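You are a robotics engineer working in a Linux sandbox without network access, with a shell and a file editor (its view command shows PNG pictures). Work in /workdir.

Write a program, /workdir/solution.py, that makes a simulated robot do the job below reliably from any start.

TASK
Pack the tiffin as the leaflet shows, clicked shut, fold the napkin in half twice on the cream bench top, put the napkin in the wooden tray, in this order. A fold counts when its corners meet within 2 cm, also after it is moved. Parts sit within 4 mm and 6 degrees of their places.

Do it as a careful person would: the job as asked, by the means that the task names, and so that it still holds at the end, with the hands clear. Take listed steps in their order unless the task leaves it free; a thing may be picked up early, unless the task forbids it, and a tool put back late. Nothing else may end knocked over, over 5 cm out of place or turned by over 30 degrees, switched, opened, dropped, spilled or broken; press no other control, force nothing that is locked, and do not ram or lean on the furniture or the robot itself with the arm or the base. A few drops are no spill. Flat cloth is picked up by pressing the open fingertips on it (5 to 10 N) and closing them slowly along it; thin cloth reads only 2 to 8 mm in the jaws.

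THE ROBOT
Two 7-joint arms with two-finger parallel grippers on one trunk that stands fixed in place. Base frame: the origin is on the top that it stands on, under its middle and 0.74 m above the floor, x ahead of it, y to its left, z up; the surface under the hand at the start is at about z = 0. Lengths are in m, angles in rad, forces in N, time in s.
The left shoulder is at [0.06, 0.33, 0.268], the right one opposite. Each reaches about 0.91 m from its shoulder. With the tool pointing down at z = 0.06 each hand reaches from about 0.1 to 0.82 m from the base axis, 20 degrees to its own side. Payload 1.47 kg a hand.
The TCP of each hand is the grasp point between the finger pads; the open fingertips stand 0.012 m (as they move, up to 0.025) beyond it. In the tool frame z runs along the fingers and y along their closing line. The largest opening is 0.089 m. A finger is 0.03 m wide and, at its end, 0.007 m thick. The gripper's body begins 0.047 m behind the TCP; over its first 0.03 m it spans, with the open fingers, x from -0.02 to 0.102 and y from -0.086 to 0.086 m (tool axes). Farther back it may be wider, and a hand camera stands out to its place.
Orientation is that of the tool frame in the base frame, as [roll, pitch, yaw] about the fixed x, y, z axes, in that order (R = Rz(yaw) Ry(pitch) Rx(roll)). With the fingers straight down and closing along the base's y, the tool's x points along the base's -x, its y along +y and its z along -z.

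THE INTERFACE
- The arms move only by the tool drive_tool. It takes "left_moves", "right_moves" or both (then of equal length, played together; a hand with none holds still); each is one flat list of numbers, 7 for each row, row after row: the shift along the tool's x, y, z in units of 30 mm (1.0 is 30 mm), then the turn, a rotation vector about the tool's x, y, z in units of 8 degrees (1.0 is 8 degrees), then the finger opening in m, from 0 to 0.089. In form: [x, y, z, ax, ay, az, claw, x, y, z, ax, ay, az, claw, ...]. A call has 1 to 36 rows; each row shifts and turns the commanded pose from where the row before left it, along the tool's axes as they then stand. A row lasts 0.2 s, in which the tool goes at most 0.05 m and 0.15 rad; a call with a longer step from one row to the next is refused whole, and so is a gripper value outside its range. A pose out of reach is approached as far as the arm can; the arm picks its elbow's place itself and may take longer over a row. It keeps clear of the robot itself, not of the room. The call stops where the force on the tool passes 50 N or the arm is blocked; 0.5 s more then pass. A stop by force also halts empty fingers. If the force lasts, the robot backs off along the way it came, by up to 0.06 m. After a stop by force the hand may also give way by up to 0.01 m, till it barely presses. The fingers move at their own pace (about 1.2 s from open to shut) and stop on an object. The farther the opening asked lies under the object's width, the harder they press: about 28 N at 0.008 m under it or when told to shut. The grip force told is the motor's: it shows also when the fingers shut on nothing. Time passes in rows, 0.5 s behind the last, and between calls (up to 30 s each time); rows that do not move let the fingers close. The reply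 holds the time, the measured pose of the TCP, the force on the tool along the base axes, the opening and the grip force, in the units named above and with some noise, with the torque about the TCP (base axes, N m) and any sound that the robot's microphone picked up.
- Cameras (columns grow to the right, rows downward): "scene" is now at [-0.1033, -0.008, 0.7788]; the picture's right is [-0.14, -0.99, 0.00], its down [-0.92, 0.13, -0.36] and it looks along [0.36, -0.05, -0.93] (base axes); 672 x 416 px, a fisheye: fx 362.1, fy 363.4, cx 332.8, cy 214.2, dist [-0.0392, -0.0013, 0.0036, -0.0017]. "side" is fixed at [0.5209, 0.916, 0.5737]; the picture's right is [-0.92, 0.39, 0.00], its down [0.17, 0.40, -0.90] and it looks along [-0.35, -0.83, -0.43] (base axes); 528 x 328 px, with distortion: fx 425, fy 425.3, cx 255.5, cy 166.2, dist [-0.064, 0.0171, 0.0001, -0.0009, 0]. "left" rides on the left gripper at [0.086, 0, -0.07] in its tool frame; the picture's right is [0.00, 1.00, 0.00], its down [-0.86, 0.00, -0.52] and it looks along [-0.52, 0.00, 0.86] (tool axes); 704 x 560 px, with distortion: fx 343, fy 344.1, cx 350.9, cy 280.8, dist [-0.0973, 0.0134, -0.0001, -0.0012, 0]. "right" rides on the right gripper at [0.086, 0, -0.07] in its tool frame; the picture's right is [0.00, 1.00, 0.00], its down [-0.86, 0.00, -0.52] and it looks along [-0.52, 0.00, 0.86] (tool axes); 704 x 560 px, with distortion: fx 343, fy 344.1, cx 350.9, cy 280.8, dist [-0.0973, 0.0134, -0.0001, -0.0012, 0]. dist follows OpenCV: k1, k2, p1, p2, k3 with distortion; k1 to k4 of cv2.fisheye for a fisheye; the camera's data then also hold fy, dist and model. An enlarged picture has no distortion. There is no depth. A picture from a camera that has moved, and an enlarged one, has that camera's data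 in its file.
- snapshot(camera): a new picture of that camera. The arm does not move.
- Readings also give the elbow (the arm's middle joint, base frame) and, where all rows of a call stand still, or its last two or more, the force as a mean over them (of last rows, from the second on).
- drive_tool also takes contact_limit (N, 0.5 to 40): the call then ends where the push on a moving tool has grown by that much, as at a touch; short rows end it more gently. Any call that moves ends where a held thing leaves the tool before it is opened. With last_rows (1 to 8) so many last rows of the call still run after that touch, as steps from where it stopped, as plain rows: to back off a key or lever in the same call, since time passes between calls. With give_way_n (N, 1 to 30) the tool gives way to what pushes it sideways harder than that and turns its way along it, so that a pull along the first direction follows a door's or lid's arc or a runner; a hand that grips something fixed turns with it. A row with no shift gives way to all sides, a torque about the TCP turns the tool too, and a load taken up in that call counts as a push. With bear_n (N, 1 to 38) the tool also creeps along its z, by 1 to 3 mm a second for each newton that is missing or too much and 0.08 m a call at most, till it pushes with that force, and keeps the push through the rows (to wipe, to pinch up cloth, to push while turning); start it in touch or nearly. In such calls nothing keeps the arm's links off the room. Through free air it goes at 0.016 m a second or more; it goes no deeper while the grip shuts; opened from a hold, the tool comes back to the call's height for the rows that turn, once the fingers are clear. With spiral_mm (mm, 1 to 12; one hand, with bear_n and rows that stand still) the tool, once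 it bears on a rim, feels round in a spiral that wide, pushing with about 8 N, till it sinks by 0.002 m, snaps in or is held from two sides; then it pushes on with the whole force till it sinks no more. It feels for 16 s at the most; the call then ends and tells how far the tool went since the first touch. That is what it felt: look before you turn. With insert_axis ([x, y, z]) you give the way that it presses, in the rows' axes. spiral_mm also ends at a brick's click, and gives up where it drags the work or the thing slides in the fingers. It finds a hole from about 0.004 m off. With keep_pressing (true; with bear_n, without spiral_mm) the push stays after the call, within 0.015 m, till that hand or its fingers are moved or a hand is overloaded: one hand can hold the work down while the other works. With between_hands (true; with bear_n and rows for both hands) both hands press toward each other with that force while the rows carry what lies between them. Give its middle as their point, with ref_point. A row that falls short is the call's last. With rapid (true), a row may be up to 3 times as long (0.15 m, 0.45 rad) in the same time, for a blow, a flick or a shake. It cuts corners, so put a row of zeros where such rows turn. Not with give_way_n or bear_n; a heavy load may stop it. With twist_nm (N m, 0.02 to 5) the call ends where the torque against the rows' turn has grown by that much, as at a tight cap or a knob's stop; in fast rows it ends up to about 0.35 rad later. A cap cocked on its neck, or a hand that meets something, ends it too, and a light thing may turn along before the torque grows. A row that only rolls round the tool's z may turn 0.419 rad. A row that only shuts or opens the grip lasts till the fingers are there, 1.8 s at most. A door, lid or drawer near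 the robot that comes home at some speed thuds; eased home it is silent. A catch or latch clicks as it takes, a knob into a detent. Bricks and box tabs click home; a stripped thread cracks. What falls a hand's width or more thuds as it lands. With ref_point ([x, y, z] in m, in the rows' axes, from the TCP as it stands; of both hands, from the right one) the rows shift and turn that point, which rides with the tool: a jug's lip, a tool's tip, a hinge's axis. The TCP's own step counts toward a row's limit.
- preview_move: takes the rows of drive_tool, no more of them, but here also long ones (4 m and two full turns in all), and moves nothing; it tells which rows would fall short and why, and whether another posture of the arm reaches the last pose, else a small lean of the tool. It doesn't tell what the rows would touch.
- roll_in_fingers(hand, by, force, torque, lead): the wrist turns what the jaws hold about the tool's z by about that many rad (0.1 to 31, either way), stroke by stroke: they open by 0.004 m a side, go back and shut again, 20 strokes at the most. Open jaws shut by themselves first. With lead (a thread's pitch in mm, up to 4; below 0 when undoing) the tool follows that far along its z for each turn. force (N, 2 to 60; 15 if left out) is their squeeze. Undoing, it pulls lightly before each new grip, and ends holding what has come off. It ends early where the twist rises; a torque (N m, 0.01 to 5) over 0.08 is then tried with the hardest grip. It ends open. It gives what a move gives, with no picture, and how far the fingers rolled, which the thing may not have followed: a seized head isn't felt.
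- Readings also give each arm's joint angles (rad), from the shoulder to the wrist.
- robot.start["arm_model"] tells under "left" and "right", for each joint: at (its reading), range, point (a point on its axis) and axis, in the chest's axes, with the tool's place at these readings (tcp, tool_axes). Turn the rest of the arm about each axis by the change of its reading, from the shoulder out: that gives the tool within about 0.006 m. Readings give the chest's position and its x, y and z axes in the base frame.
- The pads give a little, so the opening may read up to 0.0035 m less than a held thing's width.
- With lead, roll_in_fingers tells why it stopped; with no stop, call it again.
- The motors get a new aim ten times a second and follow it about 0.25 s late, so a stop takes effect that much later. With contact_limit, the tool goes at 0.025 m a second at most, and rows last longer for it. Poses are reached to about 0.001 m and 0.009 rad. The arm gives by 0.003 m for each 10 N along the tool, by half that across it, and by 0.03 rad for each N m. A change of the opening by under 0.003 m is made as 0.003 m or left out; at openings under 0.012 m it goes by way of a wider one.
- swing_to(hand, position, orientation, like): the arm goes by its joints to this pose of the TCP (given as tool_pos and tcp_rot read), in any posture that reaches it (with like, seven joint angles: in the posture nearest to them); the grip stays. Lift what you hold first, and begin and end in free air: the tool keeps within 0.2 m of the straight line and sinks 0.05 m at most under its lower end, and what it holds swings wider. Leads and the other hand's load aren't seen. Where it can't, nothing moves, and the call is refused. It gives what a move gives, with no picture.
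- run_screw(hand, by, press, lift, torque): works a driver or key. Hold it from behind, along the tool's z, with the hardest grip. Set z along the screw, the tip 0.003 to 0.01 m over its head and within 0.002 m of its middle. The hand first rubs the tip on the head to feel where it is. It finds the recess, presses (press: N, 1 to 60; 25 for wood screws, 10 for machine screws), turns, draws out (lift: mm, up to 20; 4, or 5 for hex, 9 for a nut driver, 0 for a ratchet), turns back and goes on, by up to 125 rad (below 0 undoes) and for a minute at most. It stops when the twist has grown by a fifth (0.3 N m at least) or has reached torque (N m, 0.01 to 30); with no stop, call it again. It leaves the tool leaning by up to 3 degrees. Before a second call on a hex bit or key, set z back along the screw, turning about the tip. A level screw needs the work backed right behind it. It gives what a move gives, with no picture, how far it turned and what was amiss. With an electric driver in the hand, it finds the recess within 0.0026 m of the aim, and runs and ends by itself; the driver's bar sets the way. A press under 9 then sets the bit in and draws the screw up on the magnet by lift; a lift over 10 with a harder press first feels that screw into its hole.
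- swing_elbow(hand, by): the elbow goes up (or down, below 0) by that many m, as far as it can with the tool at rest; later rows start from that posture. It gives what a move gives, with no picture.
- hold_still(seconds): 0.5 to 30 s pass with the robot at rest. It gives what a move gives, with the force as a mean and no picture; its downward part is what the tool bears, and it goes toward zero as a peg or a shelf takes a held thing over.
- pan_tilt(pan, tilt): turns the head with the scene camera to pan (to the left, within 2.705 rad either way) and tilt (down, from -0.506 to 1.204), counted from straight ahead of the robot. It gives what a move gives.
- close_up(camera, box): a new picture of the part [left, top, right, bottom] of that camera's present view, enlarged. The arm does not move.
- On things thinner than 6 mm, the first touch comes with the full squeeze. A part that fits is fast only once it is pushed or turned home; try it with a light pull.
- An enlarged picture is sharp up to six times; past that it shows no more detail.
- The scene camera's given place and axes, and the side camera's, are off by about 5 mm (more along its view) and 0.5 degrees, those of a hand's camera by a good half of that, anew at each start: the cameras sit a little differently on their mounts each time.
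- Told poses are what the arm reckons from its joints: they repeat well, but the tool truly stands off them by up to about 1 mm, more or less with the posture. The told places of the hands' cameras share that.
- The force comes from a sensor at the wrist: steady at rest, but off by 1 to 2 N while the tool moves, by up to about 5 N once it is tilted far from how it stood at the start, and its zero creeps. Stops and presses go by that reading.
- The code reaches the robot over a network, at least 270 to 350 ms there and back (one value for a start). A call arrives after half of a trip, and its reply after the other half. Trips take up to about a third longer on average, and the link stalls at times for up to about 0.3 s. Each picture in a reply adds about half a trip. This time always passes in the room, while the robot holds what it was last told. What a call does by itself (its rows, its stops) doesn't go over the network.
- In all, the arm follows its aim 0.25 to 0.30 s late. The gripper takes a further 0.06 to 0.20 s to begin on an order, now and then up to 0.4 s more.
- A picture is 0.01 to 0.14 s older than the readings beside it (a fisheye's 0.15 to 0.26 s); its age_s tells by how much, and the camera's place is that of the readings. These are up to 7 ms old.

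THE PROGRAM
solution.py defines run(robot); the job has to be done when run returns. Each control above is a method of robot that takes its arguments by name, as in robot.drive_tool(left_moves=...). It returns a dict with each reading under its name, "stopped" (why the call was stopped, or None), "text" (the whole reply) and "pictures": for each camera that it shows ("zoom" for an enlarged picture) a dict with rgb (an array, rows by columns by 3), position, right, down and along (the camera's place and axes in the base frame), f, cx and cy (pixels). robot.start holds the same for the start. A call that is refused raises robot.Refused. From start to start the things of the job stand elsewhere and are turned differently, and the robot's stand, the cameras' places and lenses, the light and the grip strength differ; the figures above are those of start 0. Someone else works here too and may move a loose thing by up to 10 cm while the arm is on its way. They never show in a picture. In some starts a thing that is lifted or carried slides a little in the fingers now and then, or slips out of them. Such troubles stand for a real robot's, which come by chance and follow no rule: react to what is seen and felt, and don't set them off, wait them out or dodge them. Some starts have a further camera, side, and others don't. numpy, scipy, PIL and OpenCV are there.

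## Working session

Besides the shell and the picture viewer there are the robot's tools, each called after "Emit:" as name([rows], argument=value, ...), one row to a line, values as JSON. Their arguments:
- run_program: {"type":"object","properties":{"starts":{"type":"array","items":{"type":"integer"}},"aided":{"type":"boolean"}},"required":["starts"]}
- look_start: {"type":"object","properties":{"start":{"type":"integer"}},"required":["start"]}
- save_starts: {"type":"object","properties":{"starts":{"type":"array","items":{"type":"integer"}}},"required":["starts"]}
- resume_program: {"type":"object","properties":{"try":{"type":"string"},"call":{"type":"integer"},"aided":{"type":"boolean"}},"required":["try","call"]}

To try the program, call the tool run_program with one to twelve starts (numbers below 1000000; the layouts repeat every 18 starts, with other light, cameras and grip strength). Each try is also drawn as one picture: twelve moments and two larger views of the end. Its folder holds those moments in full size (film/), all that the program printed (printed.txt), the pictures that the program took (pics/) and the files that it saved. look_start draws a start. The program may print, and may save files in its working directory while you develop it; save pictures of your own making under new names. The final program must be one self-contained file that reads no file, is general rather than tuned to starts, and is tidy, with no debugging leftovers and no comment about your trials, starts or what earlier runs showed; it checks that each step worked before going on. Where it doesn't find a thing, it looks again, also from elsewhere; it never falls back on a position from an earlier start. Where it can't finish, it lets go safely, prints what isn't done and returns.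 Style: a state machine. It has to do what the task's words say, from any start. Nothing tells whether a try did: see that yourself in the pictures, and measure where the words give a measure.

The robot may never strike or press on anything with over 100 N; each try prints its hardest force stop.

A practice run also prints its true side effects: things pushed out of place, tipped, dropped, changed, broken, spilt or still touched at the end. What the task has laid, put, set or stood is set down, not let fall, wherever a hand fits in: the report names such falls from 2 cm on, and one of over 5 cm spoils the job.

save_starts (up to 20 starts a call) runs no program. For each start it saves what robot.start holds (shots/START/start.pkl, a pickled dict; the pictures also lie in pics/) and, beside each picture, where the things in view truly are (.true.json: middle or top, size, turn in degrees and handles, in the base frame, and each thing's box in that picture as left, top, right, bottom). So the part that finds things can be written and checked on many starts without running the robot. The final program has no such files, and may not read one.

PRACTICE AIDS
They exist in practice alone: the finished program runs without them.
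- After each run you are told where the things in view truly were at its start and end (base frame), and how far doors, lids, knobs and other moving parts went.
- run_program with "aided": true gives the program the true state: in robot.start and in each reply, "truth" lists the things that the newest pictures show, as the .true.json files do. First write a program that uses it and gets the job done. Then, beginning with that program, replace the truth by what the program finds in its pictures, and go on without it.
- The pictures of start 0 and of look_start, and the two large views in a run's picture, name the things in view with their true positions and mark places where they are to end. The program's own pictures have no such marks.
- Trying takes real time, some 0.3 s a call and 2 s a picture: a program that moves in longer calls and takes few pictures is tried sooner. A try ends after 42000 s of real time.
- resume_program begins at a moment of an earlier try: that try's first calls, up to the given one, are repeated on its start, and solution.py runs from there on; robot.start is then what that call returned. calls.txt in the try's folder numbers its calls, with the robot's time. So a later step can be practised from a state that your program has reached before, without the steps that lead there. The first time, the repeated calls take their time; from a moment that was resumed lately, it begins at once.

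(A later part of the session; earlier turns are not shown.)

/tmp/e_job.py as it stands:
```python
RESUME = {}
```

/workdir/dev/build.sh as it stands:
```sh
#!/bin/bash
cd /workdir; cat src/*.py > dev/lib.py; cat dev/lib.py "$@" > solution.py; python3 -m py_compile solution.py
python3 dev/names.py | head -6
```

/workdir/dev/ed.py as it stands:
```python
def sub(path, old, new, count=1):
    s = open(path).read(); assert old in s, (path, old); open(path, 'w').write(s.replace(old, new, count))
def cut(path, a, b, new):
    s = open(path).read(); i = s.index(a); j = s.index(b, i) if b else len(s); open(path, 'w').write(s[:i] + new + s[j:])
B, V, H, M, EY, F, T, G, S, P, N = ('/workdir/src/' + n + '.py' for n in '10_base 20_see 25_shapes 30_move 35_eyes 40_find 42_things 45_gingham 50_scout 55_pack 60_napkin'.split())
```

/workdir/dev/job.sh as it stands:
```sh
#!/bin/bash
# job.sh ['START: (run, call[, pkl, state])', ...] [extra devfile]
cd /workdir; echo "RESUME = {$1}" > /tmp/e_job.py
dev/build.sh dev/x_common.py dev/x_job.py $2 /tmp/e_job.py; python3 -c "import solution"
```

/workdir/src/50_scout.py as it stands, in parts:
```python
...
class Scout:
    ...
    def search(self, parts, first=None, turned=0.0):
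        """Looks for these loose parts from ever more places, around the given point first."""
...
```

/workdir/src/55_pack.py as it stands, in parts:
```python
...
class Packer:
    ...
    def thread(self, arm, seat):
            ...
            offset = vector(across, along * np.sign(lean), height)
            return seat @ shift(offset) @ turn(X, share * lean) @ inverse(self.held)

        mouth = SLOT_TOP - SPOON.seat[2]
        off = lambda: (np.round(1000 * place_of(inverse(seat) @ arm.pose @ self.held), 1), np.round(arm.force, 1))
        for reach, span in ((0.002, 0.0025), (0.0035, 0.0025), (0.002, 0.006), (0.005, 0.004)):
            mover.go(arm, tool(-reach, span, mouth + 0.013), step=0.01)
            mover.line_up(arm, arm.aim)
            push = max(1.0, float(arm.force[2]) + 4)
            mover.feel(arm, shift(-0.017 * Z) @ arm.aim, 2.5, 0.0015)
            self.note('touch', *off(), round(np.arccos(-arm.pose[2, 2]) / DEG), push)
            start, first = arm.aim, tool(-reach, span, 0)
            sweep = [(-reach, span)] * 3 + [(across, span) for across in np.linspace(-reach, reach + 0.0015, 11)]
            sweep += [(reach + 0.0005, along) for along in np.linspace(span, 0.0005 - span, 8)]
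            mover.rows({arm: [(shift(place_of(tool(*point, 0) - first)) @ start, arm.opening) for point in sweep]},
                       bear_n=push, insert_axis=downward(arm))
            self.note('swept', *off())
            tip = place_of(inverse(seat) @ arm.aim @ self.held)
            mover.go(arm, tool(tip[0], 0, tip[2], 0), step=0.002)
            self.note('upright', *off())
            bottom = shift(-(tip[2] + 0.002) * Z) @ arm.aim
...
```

```bash
cd /workdir && cat src/60_napkin.py
```

```text
# ------------------------------------------------------ folding the napkin
# Both hands lift the cloth by a line across it and trail it down onto the bench: near a hem to spread
# it, and in the middle to fold it. A hem's frame lies in its middle, with x across the cloth. A pin is
# the place between the fingertips, with x out toward the hem. Ways are rows of (across, height, roll).

CORNERS = upright((0, -SIDE / 2), 0), upright((0, SIDE / 2), -np.pi / 2)
MIDLINE = upright((SIDE / 4, 0), np.pi / 2)    # of the napkin folded once, from its hem
SIDES = (-1, -1), (1, 1), (1, -1)    # where the hands' cameras may be
HALF, NIP, SPREAD_DEPTH, FOLD_DEPTH = 0.128, 0.032, 0.048, 0.15
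STRIP_HALF, STRIP_NIP = 0.054, 0.062
SPLAYS = np.array([(0.2, 0.2), (0.1, 0.3), (0.3, 0.1), (0, 0.4), (0.4, 0), (0.3, 0.3)])
TIP_DEPTH, TIP_NIP = 0.028, 0.042
HANG = -0.06, 0.3
SPREAD = [HANG, (-0.06, 0.26), (0.215, 0.05)]
FIRST_FOLD = [(-0.02, 0.2), (0.02, 0.15), (-0.125, 0.03), (-0.148, 0.008)]
END_PINCH = -0.0815
FOLD_OVER = [(END_PINCH, 0.015), (END_PINCH + 0.014, 0.04), (-0.025, 0.057), (0.02, 0.057)]
LANDING, TOWARD_HEM = [(0.058, 0.04), (0.0815, 0.012)], 0.001
STROKES, STROKE_ROLL, DRAW_BACK = (0.0415, 0.08), 1 * DEG, 0.06
ALL_ROUND = np.arange(0, 360, 30) * DEG
INTO_TRAY = [((0, -0.025, 0.055), 20 * DEG), ((0.035, 0.02, 0.045), 36 * DEG), ((0.064, 0.06, 0.03), 42 * DEG)]


def pin_on(hem, across, height=0.0, roll=0.0, aside=0.0):
    return hem @ upright(vector(across, aside, height), np.pi) @ turn(Y, roll)


def hem_at(corner, index):
    """The hem that has this as its first or second corner."""
    return raised(corner.pose, -corner.pose[2, 3]) @ inverse(CORNERS[index])


def pin_at(corner, index, depth):
    """Where to pinch the edge that runs off a hem's first or second corner."""
    return pin_on(hem_at(corner, index), depth, aside=(2 * index - 1) * HALF)


def jaws(pin, side, width=0.0, height=0.0, roll=0.0, lag=0.0):
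    """The tool pose with the fingertips along the pin's x; with a lag of 1 the inner one is on the pin."""
    frame = raised(pin, height) @ turn(Y, roll) @ shift(vector(lag * width / 2, 0))
    return by_tips(frame @ pointing(side * np.pi / 2), width)


def eased(arm, pin):
    """The pin leaning toward a far shoulder and away from the other arm's column; level on the bench."""
    point = place_of(pin)
    inward, off = (arm.shoulder - point) * [1, 1, 0], (point - arm.shoulder * [1, -1, 0]) * [1, 1, 0]
    lean = (unit(inward) * np.clip(3 * (norm(inward) - 0.45), 0, 0.6)[..., None]
            + unit(off) * np.clip(3 * (0.24 - norm(off)), 0, 0.25)[..., None])
    return shift(point) @ spin(np.cross(Z, lean) * np.clip(point[..., 2:] / 0.05 - 0.3, 0, 1)) @ turn_of(pin)


def strip_holds(line, along, splays):
    """Each hand's pin and side on the strip: close together and leaning apart, with the cameras outward."""
    return [(pin_on(line, along, aside=end * STRIP_HALF) @ turn(X, end * splay), -end)
            for end, splay in zip((-1, 1), splays)]


def over_strip(line, sense, points, splays, width=0.0, lag=0, roll=0.0):
    """Both arms' ways along the points, which count from the strip's middle in the sense of the fold."""
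    poses = [[jaws(*hold, width, height, sense * roll, sense * lag)
              for hold in strip_holds(line, sense * along, splays)] for along, height in points]
    return [list(way) for way in zip(*poses)]


def chained(*ways):
    return [sum(some, []) for some in zip(*ways)]


def fold_over(line, sense, splays):
    """Both arms' ways through the whole second fold."""
    return chained(over_strip(line, sense, [(END_PINCH, 0.2), (END_PINCH, 0)], splays, STRIP_NIP, 1),
                   over_strip(line, sense, [LANDING[-1], (LANDING[-1][0], 0.05)], splays))


class Folder:
    """Spreads the napkin, folds it and carries it."""

    def __init__(self, mover, eyes):
        self.mover, self.eyes, self.room = mover, eyes, mover.room
        self.middle = self.site = self.sides = self.half = None
        self.hem = self.tops = self.sense = self.quarter = None

    # Looking

    def look_down(self, point, radius, distance, height=0.002):
        arm = self.mover.left if point[1] > 0.08 else self.mover.right
        return Gingham(self.eyes.look_at(arm, point * [1, 1, 0], radius, distance), point, radius, height)

    def inspect(self):
        """Looks for the napkin till it lies in the middle of a picture. Gives that."""
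        stations = [blend(self.room.tray, self.room.board, share)[:3, 3] for share in (0.35, 0.7, 0, 1)]
        for _ in range(7):
            if self.middle is None and stations:
                self.middle = stations.pop(0)
            if self.middle is not None:
                gingham, old = self.look_down(self.middle, 0.27, 0.42), self.middle
                cloth = gingham.cloth()
                self.middle = cloth.mean(0) if len(cloth) > 3000 else None
                if self.middle is not None and norm(self.middle - old) < 0.07:
                    return gingham
        raise Setback('the napkin is not to be seen')

    def sight(self, arm, corner, origin):
        """The corner once more, by the stripes of a square that the hand's camera has below it."""
        middle = apply(corner.pose, (*np.add(origin, 0.03), 0))
        seen = Gingham(self.eyes.close_up(arm.name, middle, 0.06), middle, 0.08).face(corner.pose, corner.hems, origin)
        self.note('sight', round(float(seen.score), 2), mm(apply(inverse(corner.pose) @ seen.pose, (*origin, 0))[:2] - origin))
        if seen.score < 0.25:
            raise Setback('the napkin no longer lies as it did')
        return seen

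    def flat_pair(self, gingham):
        """The two corners of a hem, if the napkin lies flat from there to beyond its middle."""
        for pair in gingham.pairs():
            span = place_of(pair[1].pose - pair[0].pose)
            if abs(norm(span) - SIDE + 0.01) < 0.025:
                scores = [gingham.face(corner.pose, corner.hems, origin).score for corner, origin in zip(pair, MIDWAY)]
                self.note('pair', mm(norm(span)), round(heading(span) / DEG), np.round([c.score for c in pair] + scores, 2))
                if min(scores) > 0.45:
                    return pair
        return None

    def check_strip(self):
        """Sees that the halves lie on each other, and at which end the lower one stands out."""
        gingham = self.look_down(apply(self.hem, SIDE / 4 * X), 0.2, 0.41, 0.003)
        box, size = gingham.box(self.hem)
        self.tops = [gingham.face(box @ shift(-SIDE / 4 * X) @ frame, top.hems)
                     for frame, top in zip(CORNERS, self.tops)]
        first, second = (place_of(top.pose) * [1, 1, 0] for top in self.tops)
        self.hem = upright((first + second) / 2, heading(second - first) - np.pi / 2)
        across, along = np.array([gingham.overhang(self.tops[0]), gingham.overhang(self.tops[1])[::-1]]).T
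        width = size[0] - max(across.max(), 0)
        self.note('strip', mm(size), mm(norm(second - first)), 'across', mm(across), 'along', mm(along), np.round([top.score for top in self.tops], 2))
        if (min(top.score for top in self.tops) < 0.4 or abs(norm(second - first) - SIDE) > 0.012
                or max(*across, *along) > 0.016 or abs(width - SIDE / 2) > 0.012):
            raise Setback('the corners of the first fold do not meet')
        self.sense = -1 if along[1] > along[0] + 0.004 else 1

    def check_quarter(self, height):
        """Sees that all four corners lie together. Gives the points that the napkin covers."""
        gingham = self.look_down(place_of(self.quarter), 0.15, 0.33, height + 0.004)
        box, size = gingham.box(self.quarter)
        index = int(self.sense > 0)
        top = gingham.face(box @ inverse(self.quarter_of(MIDLINE)) @ CORNERS[index], self.tops[index].opposite().hems)
        beyond = gingham.overhang(top)[::2 * index - 1]
        x, y, _ = local(box, gingham.cloth())
        crease = np.sort(np.r_[x[abs(y) < 0.025], [0] * 8])[-8]
        self.quarter = upright(place_of(box) * [1, 1, 0], yaw_of(box)) @ shift((crease - SIDE / 4) * X)
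        self.note('quarter', mm(size), 'beyond', mm(beyond), 'top', mm(size - np.maximum(beyond, 0)), round(float(top.score), 2), mm(place_of(self.quarter)[:2]))
        if top.score < 0.2 or beyond.max() > 0.016 or abs(size - np.maximum(beyond, 0) - SIDE / 2).max() > 0.014:
            raise Setback('the corners of the second fold do not meet')
        return gingham.cloth()

    # Planning

    def over_site(self, site, sides, points, half=HALF):
        """Both arms' ways along the points, so far to either side of the site's middle."""
        splay = np.maximum(HALF - half, 0) / 0.15
        return [[jaws(eased(arm, pin_on(site, *point, aside=end * half) @ turn(X, end * splay)), side)
                 for point in points] for arm, end, side in zip(self.mover.arms, (-1, 1), sides)]

    def over_pins(self, pins, sides, heights):
        return [[jaws(eased(arm, raised(pin, height)), side, NIP) for height in heights]
                for arm, pin, side in zip(self.mover.arms, pins, sides)]

    def roomy_sites(self, outline, yaws, count):
        """Places on the bench at which this outline has room, and how much."""
        x, y, yaw = choices(np.arange(0.14, 0.48, 0.015), self.room.tray[1, 3] + np.arange(0.1, 0.7, 0.015), yaws)
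        sites = np.random.default_rng(0).permutation(upright(vector(x, y), yaw))
        sites = sites[self.room.free_top(apply(sites, outline.mean(0))) > 0.075]
        room = np.minimum(self.room.free_top(apply(sites, outline)).min(1), 0.02)
        best = np.argsort(-room, kind='stable')[:count]
        return sites[best], room[best]

    def best_site(self, sides, points):
        """Where to lay the napkin along these points so that the next fold can follow, and the merit of that."""
        length = -SIDE / 2 if points is FIRST_FOLD else SIDE - SPREAD_DEPTH
        middle = length / 2 * X
        outline = np.vstack([rectangle(middle, half, SIDE / 2, 12)[:, :3] for half in (abs(length) / 2 + 0.012, 0.03)])
        sites, room = self.roomy_sites(outline, np.arange(-160, -30, 10) * DEG, 700)
        after = [(-SIDE / 2, 0.1)] if points is FIRST_FOLD else [(SIDE / 2, 0.008), (SIDE / 2, 0.1)]
        gaps = self.mover.plan_both(self.over_site(sites, sides, [HANG, *points, *after, HANG]), NIP)[0]
        if points is FIRST_FOLD:
            lines = sites @ turn(Z, np.pi) @ MIDLINE
            later = [self.mover.plan_both(fold_over(lines, 1, splays), STRIP_NIP)[0] for splays in SPLAYS]
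            gaps = np.minimum(gaps, np.max(later, axis=0))
        awkward = 0.005 * abs(yaw_of(sites) + np.pi / 2) + 0.01 * abs(apply(sites, middle)[:, 1])
        merits = np.where((gaps > 0) & (room > 0), np.minimum(gaps, 0.02) + room + 0.02 - awkward, -1)
        return sites[merits.argmax()], merits.max()

    def quarter_of(self, line):
        """The frame of the napkin folded over at this line, with x toward the thick crease."""
        return line @ upright(self.sense * SIDE / 4 * X, np.pi * (self.sense > 0))

    def reach_for(self, pins, merits, points, ignore=()):
        """Brings both hands over the best of these pairs of pins. Gives its number, or None if none will do."""
        mover, plans = self.mover, []
        for sides in SIDES:
            site, merit = self.best_site(sides, points)
            gaps = mover.plan_both(self.over_pins(pins, sides, [0]), NIP + 0.006, ignore)[0]
            some = np.argsort(np.where(gaps > 0, -merits - np.minimum(gaps, 0.02), np.inf))[:300]
            ways = chained(self.over_site(site, sides, [HANG]), self.over_pins(pins[:, some], sides, (0.2, 0, 0.2)),
                           self.over_site(site, sides, points[:1], np.minimum(apart(*pins[:, some]) / 2, HALF)),
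                           self.over_site(site, sides, points))
            gaps, postures = mover.plan_both(ways, NIP, ignore)
            plans += [(merit + merits[i] + 3 * min(gap, 0.012), i, site, sides, posture)
                      for i, gap, posture in zip(some, gaps, postures) if gap > 0.002 and merit > 0]
        if not plans:
            return None
        _, best, self.site, self.sides, postures = max(plans, key=lambda plan: plan[0])
        self.note('site', mm(self.site[:2, 3]), round(yaw_of(self.site) / DEG), self.sides)
        self.take_up(self.over_site(self.site, self.sides, [HANG]), postures, NIP)
        self.both(self.over_pins(pins[:, best], self.sides, [0.2, 0.12]))
        return best

    # Moving

    def take_up(self, ways, postures, width):
        """Brings both arms to where their ways begin."""
        mover = self.mover
        mover.rest(mover.left)
        mover.rows({arm: [(arm.aim, width)] * 2 for arm in mover.arms})
        for i in (1, 0):
            mover.travel(mover.arms[i], ways[i][0], postures[i])

    def follow(self, ways, **options):
        """Goes along the ways, also after cloth has slid out of the fingers: the rest of it is still laid down."""
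        for _ in range(4):
            with suppress(Slipped):
                return self.mover.drive(ways, **options)
            self.note('slid', [arm.width for arm in ways])
            arm, way = next(iter(ways.items()))
            nearest = min(apart(np.array(way), arm.pose).argmin() + 1, len(way) - 1)
            ways = {arm: way[nearest:] for arm, way in ways.items()}
        raise Setback('the napkin keeps slipping')

    def both(self, ways, **options):
        return self.follow(dict(zip(self.mover.arms, ways)), **options)

    def pinch(self, holds, width, roll=0.0, lag=0.0):
        """Bears on the cloth at each hand's pin and side, and closes the fingers along it."""
        def closing(arm):
            start = min(arm.width, width)
            widths = [start, start, *np.linspace(start, min(start, 0.012), int(width / 0.004)), 0, 0, 0]
            return [(shift(lag * (some - start) / 2 * holds[arm][0][:3, 0]) @ arm.aim, some) for some in widths]

        mover = self.mover
        above, low = ({arm: [jaws(*hold, width, height, roll, lag)] for arm, hold in holds.items()}
                      for height in (0.034, 0.007))
        mover.drive(above, step=0.018)
        if mover.drive(low, step=0.005, contact_limit=10) and any(apart(arm.pose, *low[arm]) > 0.008 for arm in holds):
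            raise Setback('the fingers met something on the way to the napkin')
        mover.rows({arm: [(arm.aim, width)] * 8 for arm in holds}, bear_n=8, keep_pressing=True)
        for _ in range(3):
            with suppress(Slipped):
                mover.rows({arm: closing(arm) for arm in holds}, bear_n=8)
                break
            self.note('left', [arm.width for arm in holds])
        self.follow({arm: [jaws(*hold, 0, 0.008)] * 3 for arm, hold in holds.items()})
        self.note('w', [arm.width for arm in holds])
        if min(arm.width for arm in holds) < 0.001:
            raise Setback('the fingers closed on no cloth')

    def release(self, arms):
        """Lets the crease drop out of the fingers."""
        self.mover.rows({arm: [(arm.aim, width) for width in (0.012, 0.016, 0.016, 0.016)] for arm in arms})
        self.follow({arm: [backed(arm.aim, 0.035)] for arm in arms}, step=0.008)
        with suppress(FellShort):
            self.follow({arm: [raised(arm.aim, 0.08)] for arm in arms})

    def move_along(self, points, **options):
        return self.both(self.over_site(self.site, self.sides, points, self.half), **options)

    def trail(self, pins, points):
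        """Pinches the napkin, draws it taut at the first point and lays it down along the others."""
        arms = self.mover.arms
        self.pinch(dict(zip(arms, zip(pins, self.sides))), NIP)
        self.both(self.over_pins(pins, self.sides, [0.2]), step=0.03)
        self.half = min(apart(*pins) / 2, HALF - 0.005)
        self.move_along(points[:1], step=0.03)
        self.half = HALF + 0.015
        self.move_along(points[:1], step=0.001, contact_limit=2.5)
        span = norm(np.subtract(*(apply(arm.pose, finger_length(0) * Z) for arm in arms)))
        self.half = min(span / 2 - 0.002, HALF + 0.003)
        self.note('hang', round(span / 2, 4))
        self.move_along(points, step=0.015)
        across, *manner = points[-1]
        across += 0.012 * np.sign(across)
        ways = self.over_site(self.site, self.sides, [(across, *manner)], self.half)
        self.mover.rows({arm: [(arm.aim, 0.012), *[(way[0], NIP)] * 4] for arm, way in zip(arms, ways)})
        self.move_along([(across, 0.1, *manner[1:]), HANG])
        self.middle = apply(self.site, across / 2 * X)

    def let_down(self):
        """Lowers the hands that still hold cloth, and opens them."""
        holding = [arm for arm in self.mover.arms if arm.opening == 0 and not len(arm.load)]
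        for height in (0.03, 0.06, 0.12, 0.2):
            ways = {arm: [raised(arm.aim, min(height - arm.aim[2, 3] + finger_length(0), 0))] for arm in holding}
            gaps = [self.mover.plan(arm, [arm.aim, *way], 0, posture=arm.joints)[0][0] for arm, way in ways.items()]
            if min(gaps, default=0) > 0:
                self.follow(ways, step=0.02)
                break
        for arm in holding:
            self.mover.grip(arm, NIP)

    # The steps

    def draw_clear(self, gingham):
        """Slides the crumpled napkin off whatever it touches. Tells whether there was need to."""
        rim, corners, middle = gingham.rim(0.002), gingham.corners, gingham.cloth().mean(0) * [1, 1, 0]
        yaws, distances = choices(np.arange(0, 360, 20) * DEG, (0, 0.025, 0.04, 0.055))
        steps = shift(towards(yaws) * distances[:, None])
        room = self.room.free_top(apply(steps, rim)).min(1)
        self.note('room', mm(room[0]), mm(max(room)), len(gingham.pairs()))
        if room[0] > 0.012:
            return False
        start = upright(middle, heading(place_of(corners[0].pose) - middle) if corners else 0) @ shift(0.022 * X)
        merits = np.minimum(room, 0.035) - 0.1 * distances
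        self.slide(start, steps @ start, merits, 0.085, np.array([90, -90, 70, -70, 110, -110]) * DEG)
        return True

    def by_edges(self, pair, depth, points, origins):
        """Lifts the napkin so far behind two corners and lays it down. Tells whether the hands had room for it."""
        span = place_of(pair[1].pose - pair[0].pose)
        order = 1 if abs(wrap(heading(span) + 0.3)) < np.pi / 2 else -1
        *leans, inset = choices((0, 0.2, 0.4), (0, 0.2, 0.4), (0, 0.012))
        manners = [shift(vector(0, end * inset)) @ turn(X, end * lean) @ turn(Z, np.pi * (order < 0))
                   for end, lean in zip((-1, 1), leans)]
        pins = np.array([pin_at(corner, i, depth) @ manners[i] for i, corner in enumerate(pair)])[::order]
        best = self.reach_for(pins, -0.03 * sum(leans) - 0.5 * inset, points)
        if best is None:
            return False
        self.note('lean', leans[0][best], leans[1][best], inset[best])
        self.tops = [self.sight(*some) for some in zip(self.mover.arms[::order], pair, origins)]
        self.trail([pin_at(corner, i, depth) @ manners[i][best] for i, corner in enumerate(self.tops)][::order], points)
        self.tops = [top.opposite() if order > 0 else top for top in self.tops]
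        return True

    def spread(self, gingham):
        """Hangs the napkin from two points at its edge, a little below two corners if it can, and lays it out."""
        for pair in gingham.pairs():
            if self.by_edges(pair, SPREAD_DEPTH, SPREAD, [(0.016, 0.016)] * 2):
                return
        self.note('rough')
        dice, points, corners = np.random.default_rng(len(gingham.cloth())), gingham.rim(0.02), gingham.corners
        points = points[self.room.free_top(points, ['tray']) > 0.02]
        if not len(points):
            raise Setback('no edge of the napkin lies free')
        ends = dice.choice(points, (2, 150000))
        across = ends[1] - ends[0]
        keep = (norm(across) > 0.11) & (norm(across) < 0.32) & (abs(wrap(heading(across) + 0.5)) < 2)
        ends, across = ends[:, keep], across[keep]
        twists, leans = dice.uniform([[[-0.7]], [[-0.15]]], [[[0.7]], [[0.45]]], (2, 2, len(across)))
        pins = upright(ends, heading(across) + np.pi / 2 + twists) @ turn(X, leans * [[-1], [1]])
        deep = gingham.at(apply(pins, (SPREAD_DEPTH - 0.012) * X), gingham.mask().astype(np.float32))
        merits = np.minimum(norm(across), 0.25) + (0.02 * deep - 0.01 * twists ** 2 - 0.06 * leans ** 2).sum(0)
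        for i, some in enumerate(pins):
            ideals = [pin_at(corner, i, SPREAD_DEPTH) for corner in corners]
            misses = [np.hypot(2 * apart(some, ideal), 0.1 * wrap(yaw_of(some) - yaw_of(ideal))) for ideal in ideals]
            merits -= np.min([np.full_like(merits, 0.2), *misses], axis=0)
        keep = np.argsort(-merits)[:2500]
        best = self.reach_for(pins[:, keep], merits[keep], SPREAD) if len(keep) else None
        if best is None:
            raise Setback('the hands find no room to take the napkin')
        self.trail(pins[:, keep[best]], SPREAD)

    def first_fold(self, pair):
        """Lifts the napkin by the middles of two edges and lays it down. Tells whether the hands had room for it."""
        if not self.by_edges(pair, FOLD_DEPTH, FIRST_FOLD, MIDWAY):
            return False
        self.hem = self.site @ turn(Z, np.pi)
        return True

    def line_by(self, arm, index):
        """The strip's middle line, by the stripes at one of its ends as this hand sees them."""
        corner = Corner(self.hem @ CORNERS[index], self.tops[index].hems, 1)
        origin = (0.088 if arm is self.mover.left else 0.001), 0.001
        return hem_at(self.sight(arm, corner, origin[::1 - 2 * index]), index) @ MIDLINE

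    def second_fold(self):
        """Pinches both layers at the end where the lower one stands out, and lays that end on the other."""
        mover, line, sense = self.mover, self.hem @ MIDLINE, self.sense
        gaps, postures = mover.plan_both(fold_over(line, sense, SPLAYS.T), STRIP_NIP)
        best = best_of(gaps, np.minimum(gaps, 0.008) - 0.02 * SPLAYS.max(1), 'there is no room for the second fold')
        splays = SPLAYS[best]
        self.note('site', sense, splays, mm(gaps))
        self.take_up(fold_over(line, sense, splays), postures[best], STRIP_NIP)
        self.both(over_strip(line, sense, [(END_PINCH, 0.08)], splays, STRIP_NIP, 1))
        holds = {arm: strip_holds(self.line_by(arm, int(sense < 0)), sense * END_PINCH, splays)[i]
                 for i, arm in enumerate(mover.arms)}
        self.pinch(holds, STRIP_NIP, lag=sense)
        self.both(over_strip(line, sense, FOLD_OVER, splays), step=0.01)
        line = self.line_by(mover.right, int(sense > 0))
        self.both(over_strip(line @ shift(TOWARD_HEM * Y), sense, LANDING, splays), step=0.01)
        mover.rows({arm: [(arm.aim, width) for width in (0.012, 0.02, 0.03, 0.04, 0.04)] for arm in mover.arms})
        self.both([[raised(arm.aim, 0.03)] for arm in mover.arms], step=0.01)
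        self.quarter = self.quarter_of(line @ shift(-sense * DRAW_BACK * X))
        self.middle = place_of(self.quarter)
        self.note('laid')
        self.stroke(line, splays, STROKES[0], DRAW_BACK)
        self.stroke(line, splays, STROKES[1] - DRAW_BACK, 0)
        self.both([[raised(arm.aim, 0.07)] for arm in mover.arms])

    def stroke(self, line, splays, along, back):
        """Draws the napkin back and holds it with one finger of each hand, while the other smooths out the hem."""
        mover, over = self.mover, partial(over_strip, line, self.sense, splays=splays, lag=-1, roll=STROKE_ROLL)
        stages = [(along - some, 0) for some in np.arange(0, back + 0.001, 0.006)]
        stages += [(along - back, width) for width in (0, 0.012, *np.linspace(0.012, OPEN, 20), OPEN)]
        ways = chained(*[over([(at, 0)], width=width) for at, width in stages])
        mover.rows({arm: [(arm.aim, 0)] * 2 for arm in mover.arms})
        self.both(over([(along, 0.035), (along, 0.009)]), step=0.015)
        mover.rows({arm: [(arm.aim, 0)] * 8 for arm in mover.arms}, bear_n=4, keep_pressing=True)
        mover.rows({arm: [(shift(place_of(goal - way[0])) @ arm.aim, width) for goal, (_, width) in zip(way, stages)]
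                    for arm, way in zip(mover.arms, ways)}, bear_n=4, keep_pressing=True)
        self.both([[raised(arm.aim, 0.03)] for arm in mover.arms], step=0.015)
        self.note('stroked')

    def slide(self, start, goals, merits, width, yaws):
        """Presses on the napkin and slides it to the best of these places, turning it where there is most room."""
        mover, stops = self.mover, np.linspace(place_of(start), place_of(goals), 6)
        pivots = stops[self.room.free_top(stops).argmax(0), range(len(goals))]
        which, yaws = choices(range(len(goals)), yaws)
        swing = wrap(yaw_of(goals[which]) - yaw_of(start))
        turning = [upright(pivots[which], yaw_of(start) + share * swing) for share in (0, 0.5, 1)]
        frames = [raised(start, 0.1), start, *turning, goals[which], raised(goals[which], 0.1)]
        way = [by_tips(raised(frame, 0.003) @ pointing(yaws), width) for frame in frames]
        choice = mover.choose(way, width, merits[which], favour=0)
        if not choice:
            raise Setback('there is no way to slide the napkin')
        arm, best, posture = choice
        above, down, *onward, _ = (frames[best] for frames in way)
        self.note('slide', arm.name, mm(place_of(goals[which[best]] - start)), round(wrap(yaw_of(goals[which[best]]) - yaw_of(start)) / DEG))
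        mover.rest(mover.other(arm))
        mover.grip(arm, width)
        mover.travel(arm, above, posture)
        mover.go(arm, raised(down, 0.03), raised(down, 0.008), step=0.018)
        mover.rows({arm: [(arm.aim, width)] * 10}, bear_n=4, keep_pressing=True)
        self.middle = place_of(goals[which[best]])
        level = [raised(goal, arm.aim[2, 3] - goal[2, 3]) for goal in onward]
        mover.go(arm, *level, step=0.012, bear_n=4, keep_pressing=True)
        self.note('slid to', mm(place_of(arm.pose - onward[-1])), np.round(arm.force, 1), mm(place_of(goals[which[best]])))
        mover.lift(arm, 0.1)
        return which[best]

    def tip_of(self, quarter):
        """The frame of the folded napkin's closed corner, with x pointing out of it."""
        return quarter @ upright((SIDE / 4, self.sense * SIDE / 4), self.sense * np.pi / 4)

    def to_tray(self, quarter, tray, depth, side, lean, splay):
        """The pin at the closed corner, and the hand's way from there over the rim to the tray's far corner."""
        pin = self.tip_of(quarter) @ shift(-depth * X) @ turn(X, splay)
        way = [jaws(pin, side, TIP_NIP, height, lag=1) for height in (0.1, 0)]
        way += [jaws(shift(out * pin[..., :3, 0]) @ pin, side, 0, height, lean * out / 0.1)
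                for out, height in ((0, 0.008), (0.04, 0.045), (0.1, 0.055))]
        way += [jaws(tray @ upright((x, self.sense * y, z), self.sense * yaw) @ turn(X, splay), side, roll=lean)
                for (x, y, z), yaw in INTO_TRAY]
        return pin, way + [backed(way[-1], 0.035)]

    def face_tray(self):
        """Slides the folded napkin beside the tray, closed corner first. Gives the tray, as seen from there."""
        sides, distances, asides, yaws = choices(np.arange(4) * np.pi / 2, (0.162, 0.177),
                                                 (-0.045, -0.02, 0.005, 0.03), (10, -5))
        trays = self.room.tray @ turn(Z, sides)
        beside = upright(vector(-distances, self.sense * asides), self.sense * yaws * DEG)
        goals = trays @ beside @ inverse(self.tip_of(np.eye(4)))
        outline = rectangle(0 * Z, SIDE / 4, SIDE / 4, 12)[:, :3]
        room = np.minimum(self.room.free_top(apply(goals, outline)).min(1), 0.015)
        start = raised(self.quarter, -self.quarter[2, 3])
        merits = 3 * room - 0.1 * distances - 0.1 * asides + 0.0002 * yaws - 0.05 * apart(goals, start)
        best = self.slide(start, goals, merits, 0.05, ALL_ROUND)
        self.quarter = goals[best]
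        return trays[best]

    def stow(self, tray, depth):
        """Sweeps the closed corner, where all layers meet, into the fingers and trails the napkin into the tray."""
        mover = self.mover
        sides, leans, splays = choices((1, -1), (0.3, 0.15, 0, -0.2), (0, 0.1, -0.1, 0.2, -0.2, 0.3, -0.3))
        pins, way = self.to_tray(self.quarter, tray, depth, sides, leans, splays)
        choice = mover.choose(way, TIP_NIP, 0.05 * leans - 0.4 * abs(splays), clearance=0.004, favour=0)
        if not choice:
            raise Setback('there is no way to the tray')
        arm, best, posture = choice
        self.note('stow', arm.name, sides[best], leans[best], splays[best])
        mover.rest(mover.other(arm))
        mover.grip(arm, TIP_NIP)
        mover.travel(arm, way[0][best], posture)
        self.pinch({arm: (pins[best], sides[best])}, TIP_NIP, 2 * DEG, 1)
        self.note('mid')
        self.middle, self.quarter = place_of(tray), tray
        self.follow({arm: [some[best] for some in way[3:-1]]}, step=0.012)
        self.note('end')
        self.release([arm])

    def centre(self, tray):
        """Slides the napkin to the middle of the tray that it lies in."""
        tray = tray @ turn(Z, np.round(yaw_of(inverse(tray) @ self.quarter) / (np.pi / 2)) * np.pi / 2)
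        start = raised(self.quarter, TRAY_FLOOR - self.quarter[2, 3])
        self.slide(start, raised(tray[None], TRAY_FLOOR), np.zeros(1), 0.05, ALL_ROUND)
        self.quarter = tray
```

```bash
cd /workdir && cat > /tmp/e2.py <<'EOF'
from ed import *
sub(P, "push = max(1.0, float(arm.force[2]) + 4)", "push = max(1.0, float(arm.force[2]) + 3)")
sub(P, "sweep = [(-reach, span)] * 3 +", "sweep = [(-reach, span)] * 7 +")
EOF
PYTHONPATH=dev python3 /tmp/e2.py
dev/job.sh
```

```text
(no output)
```

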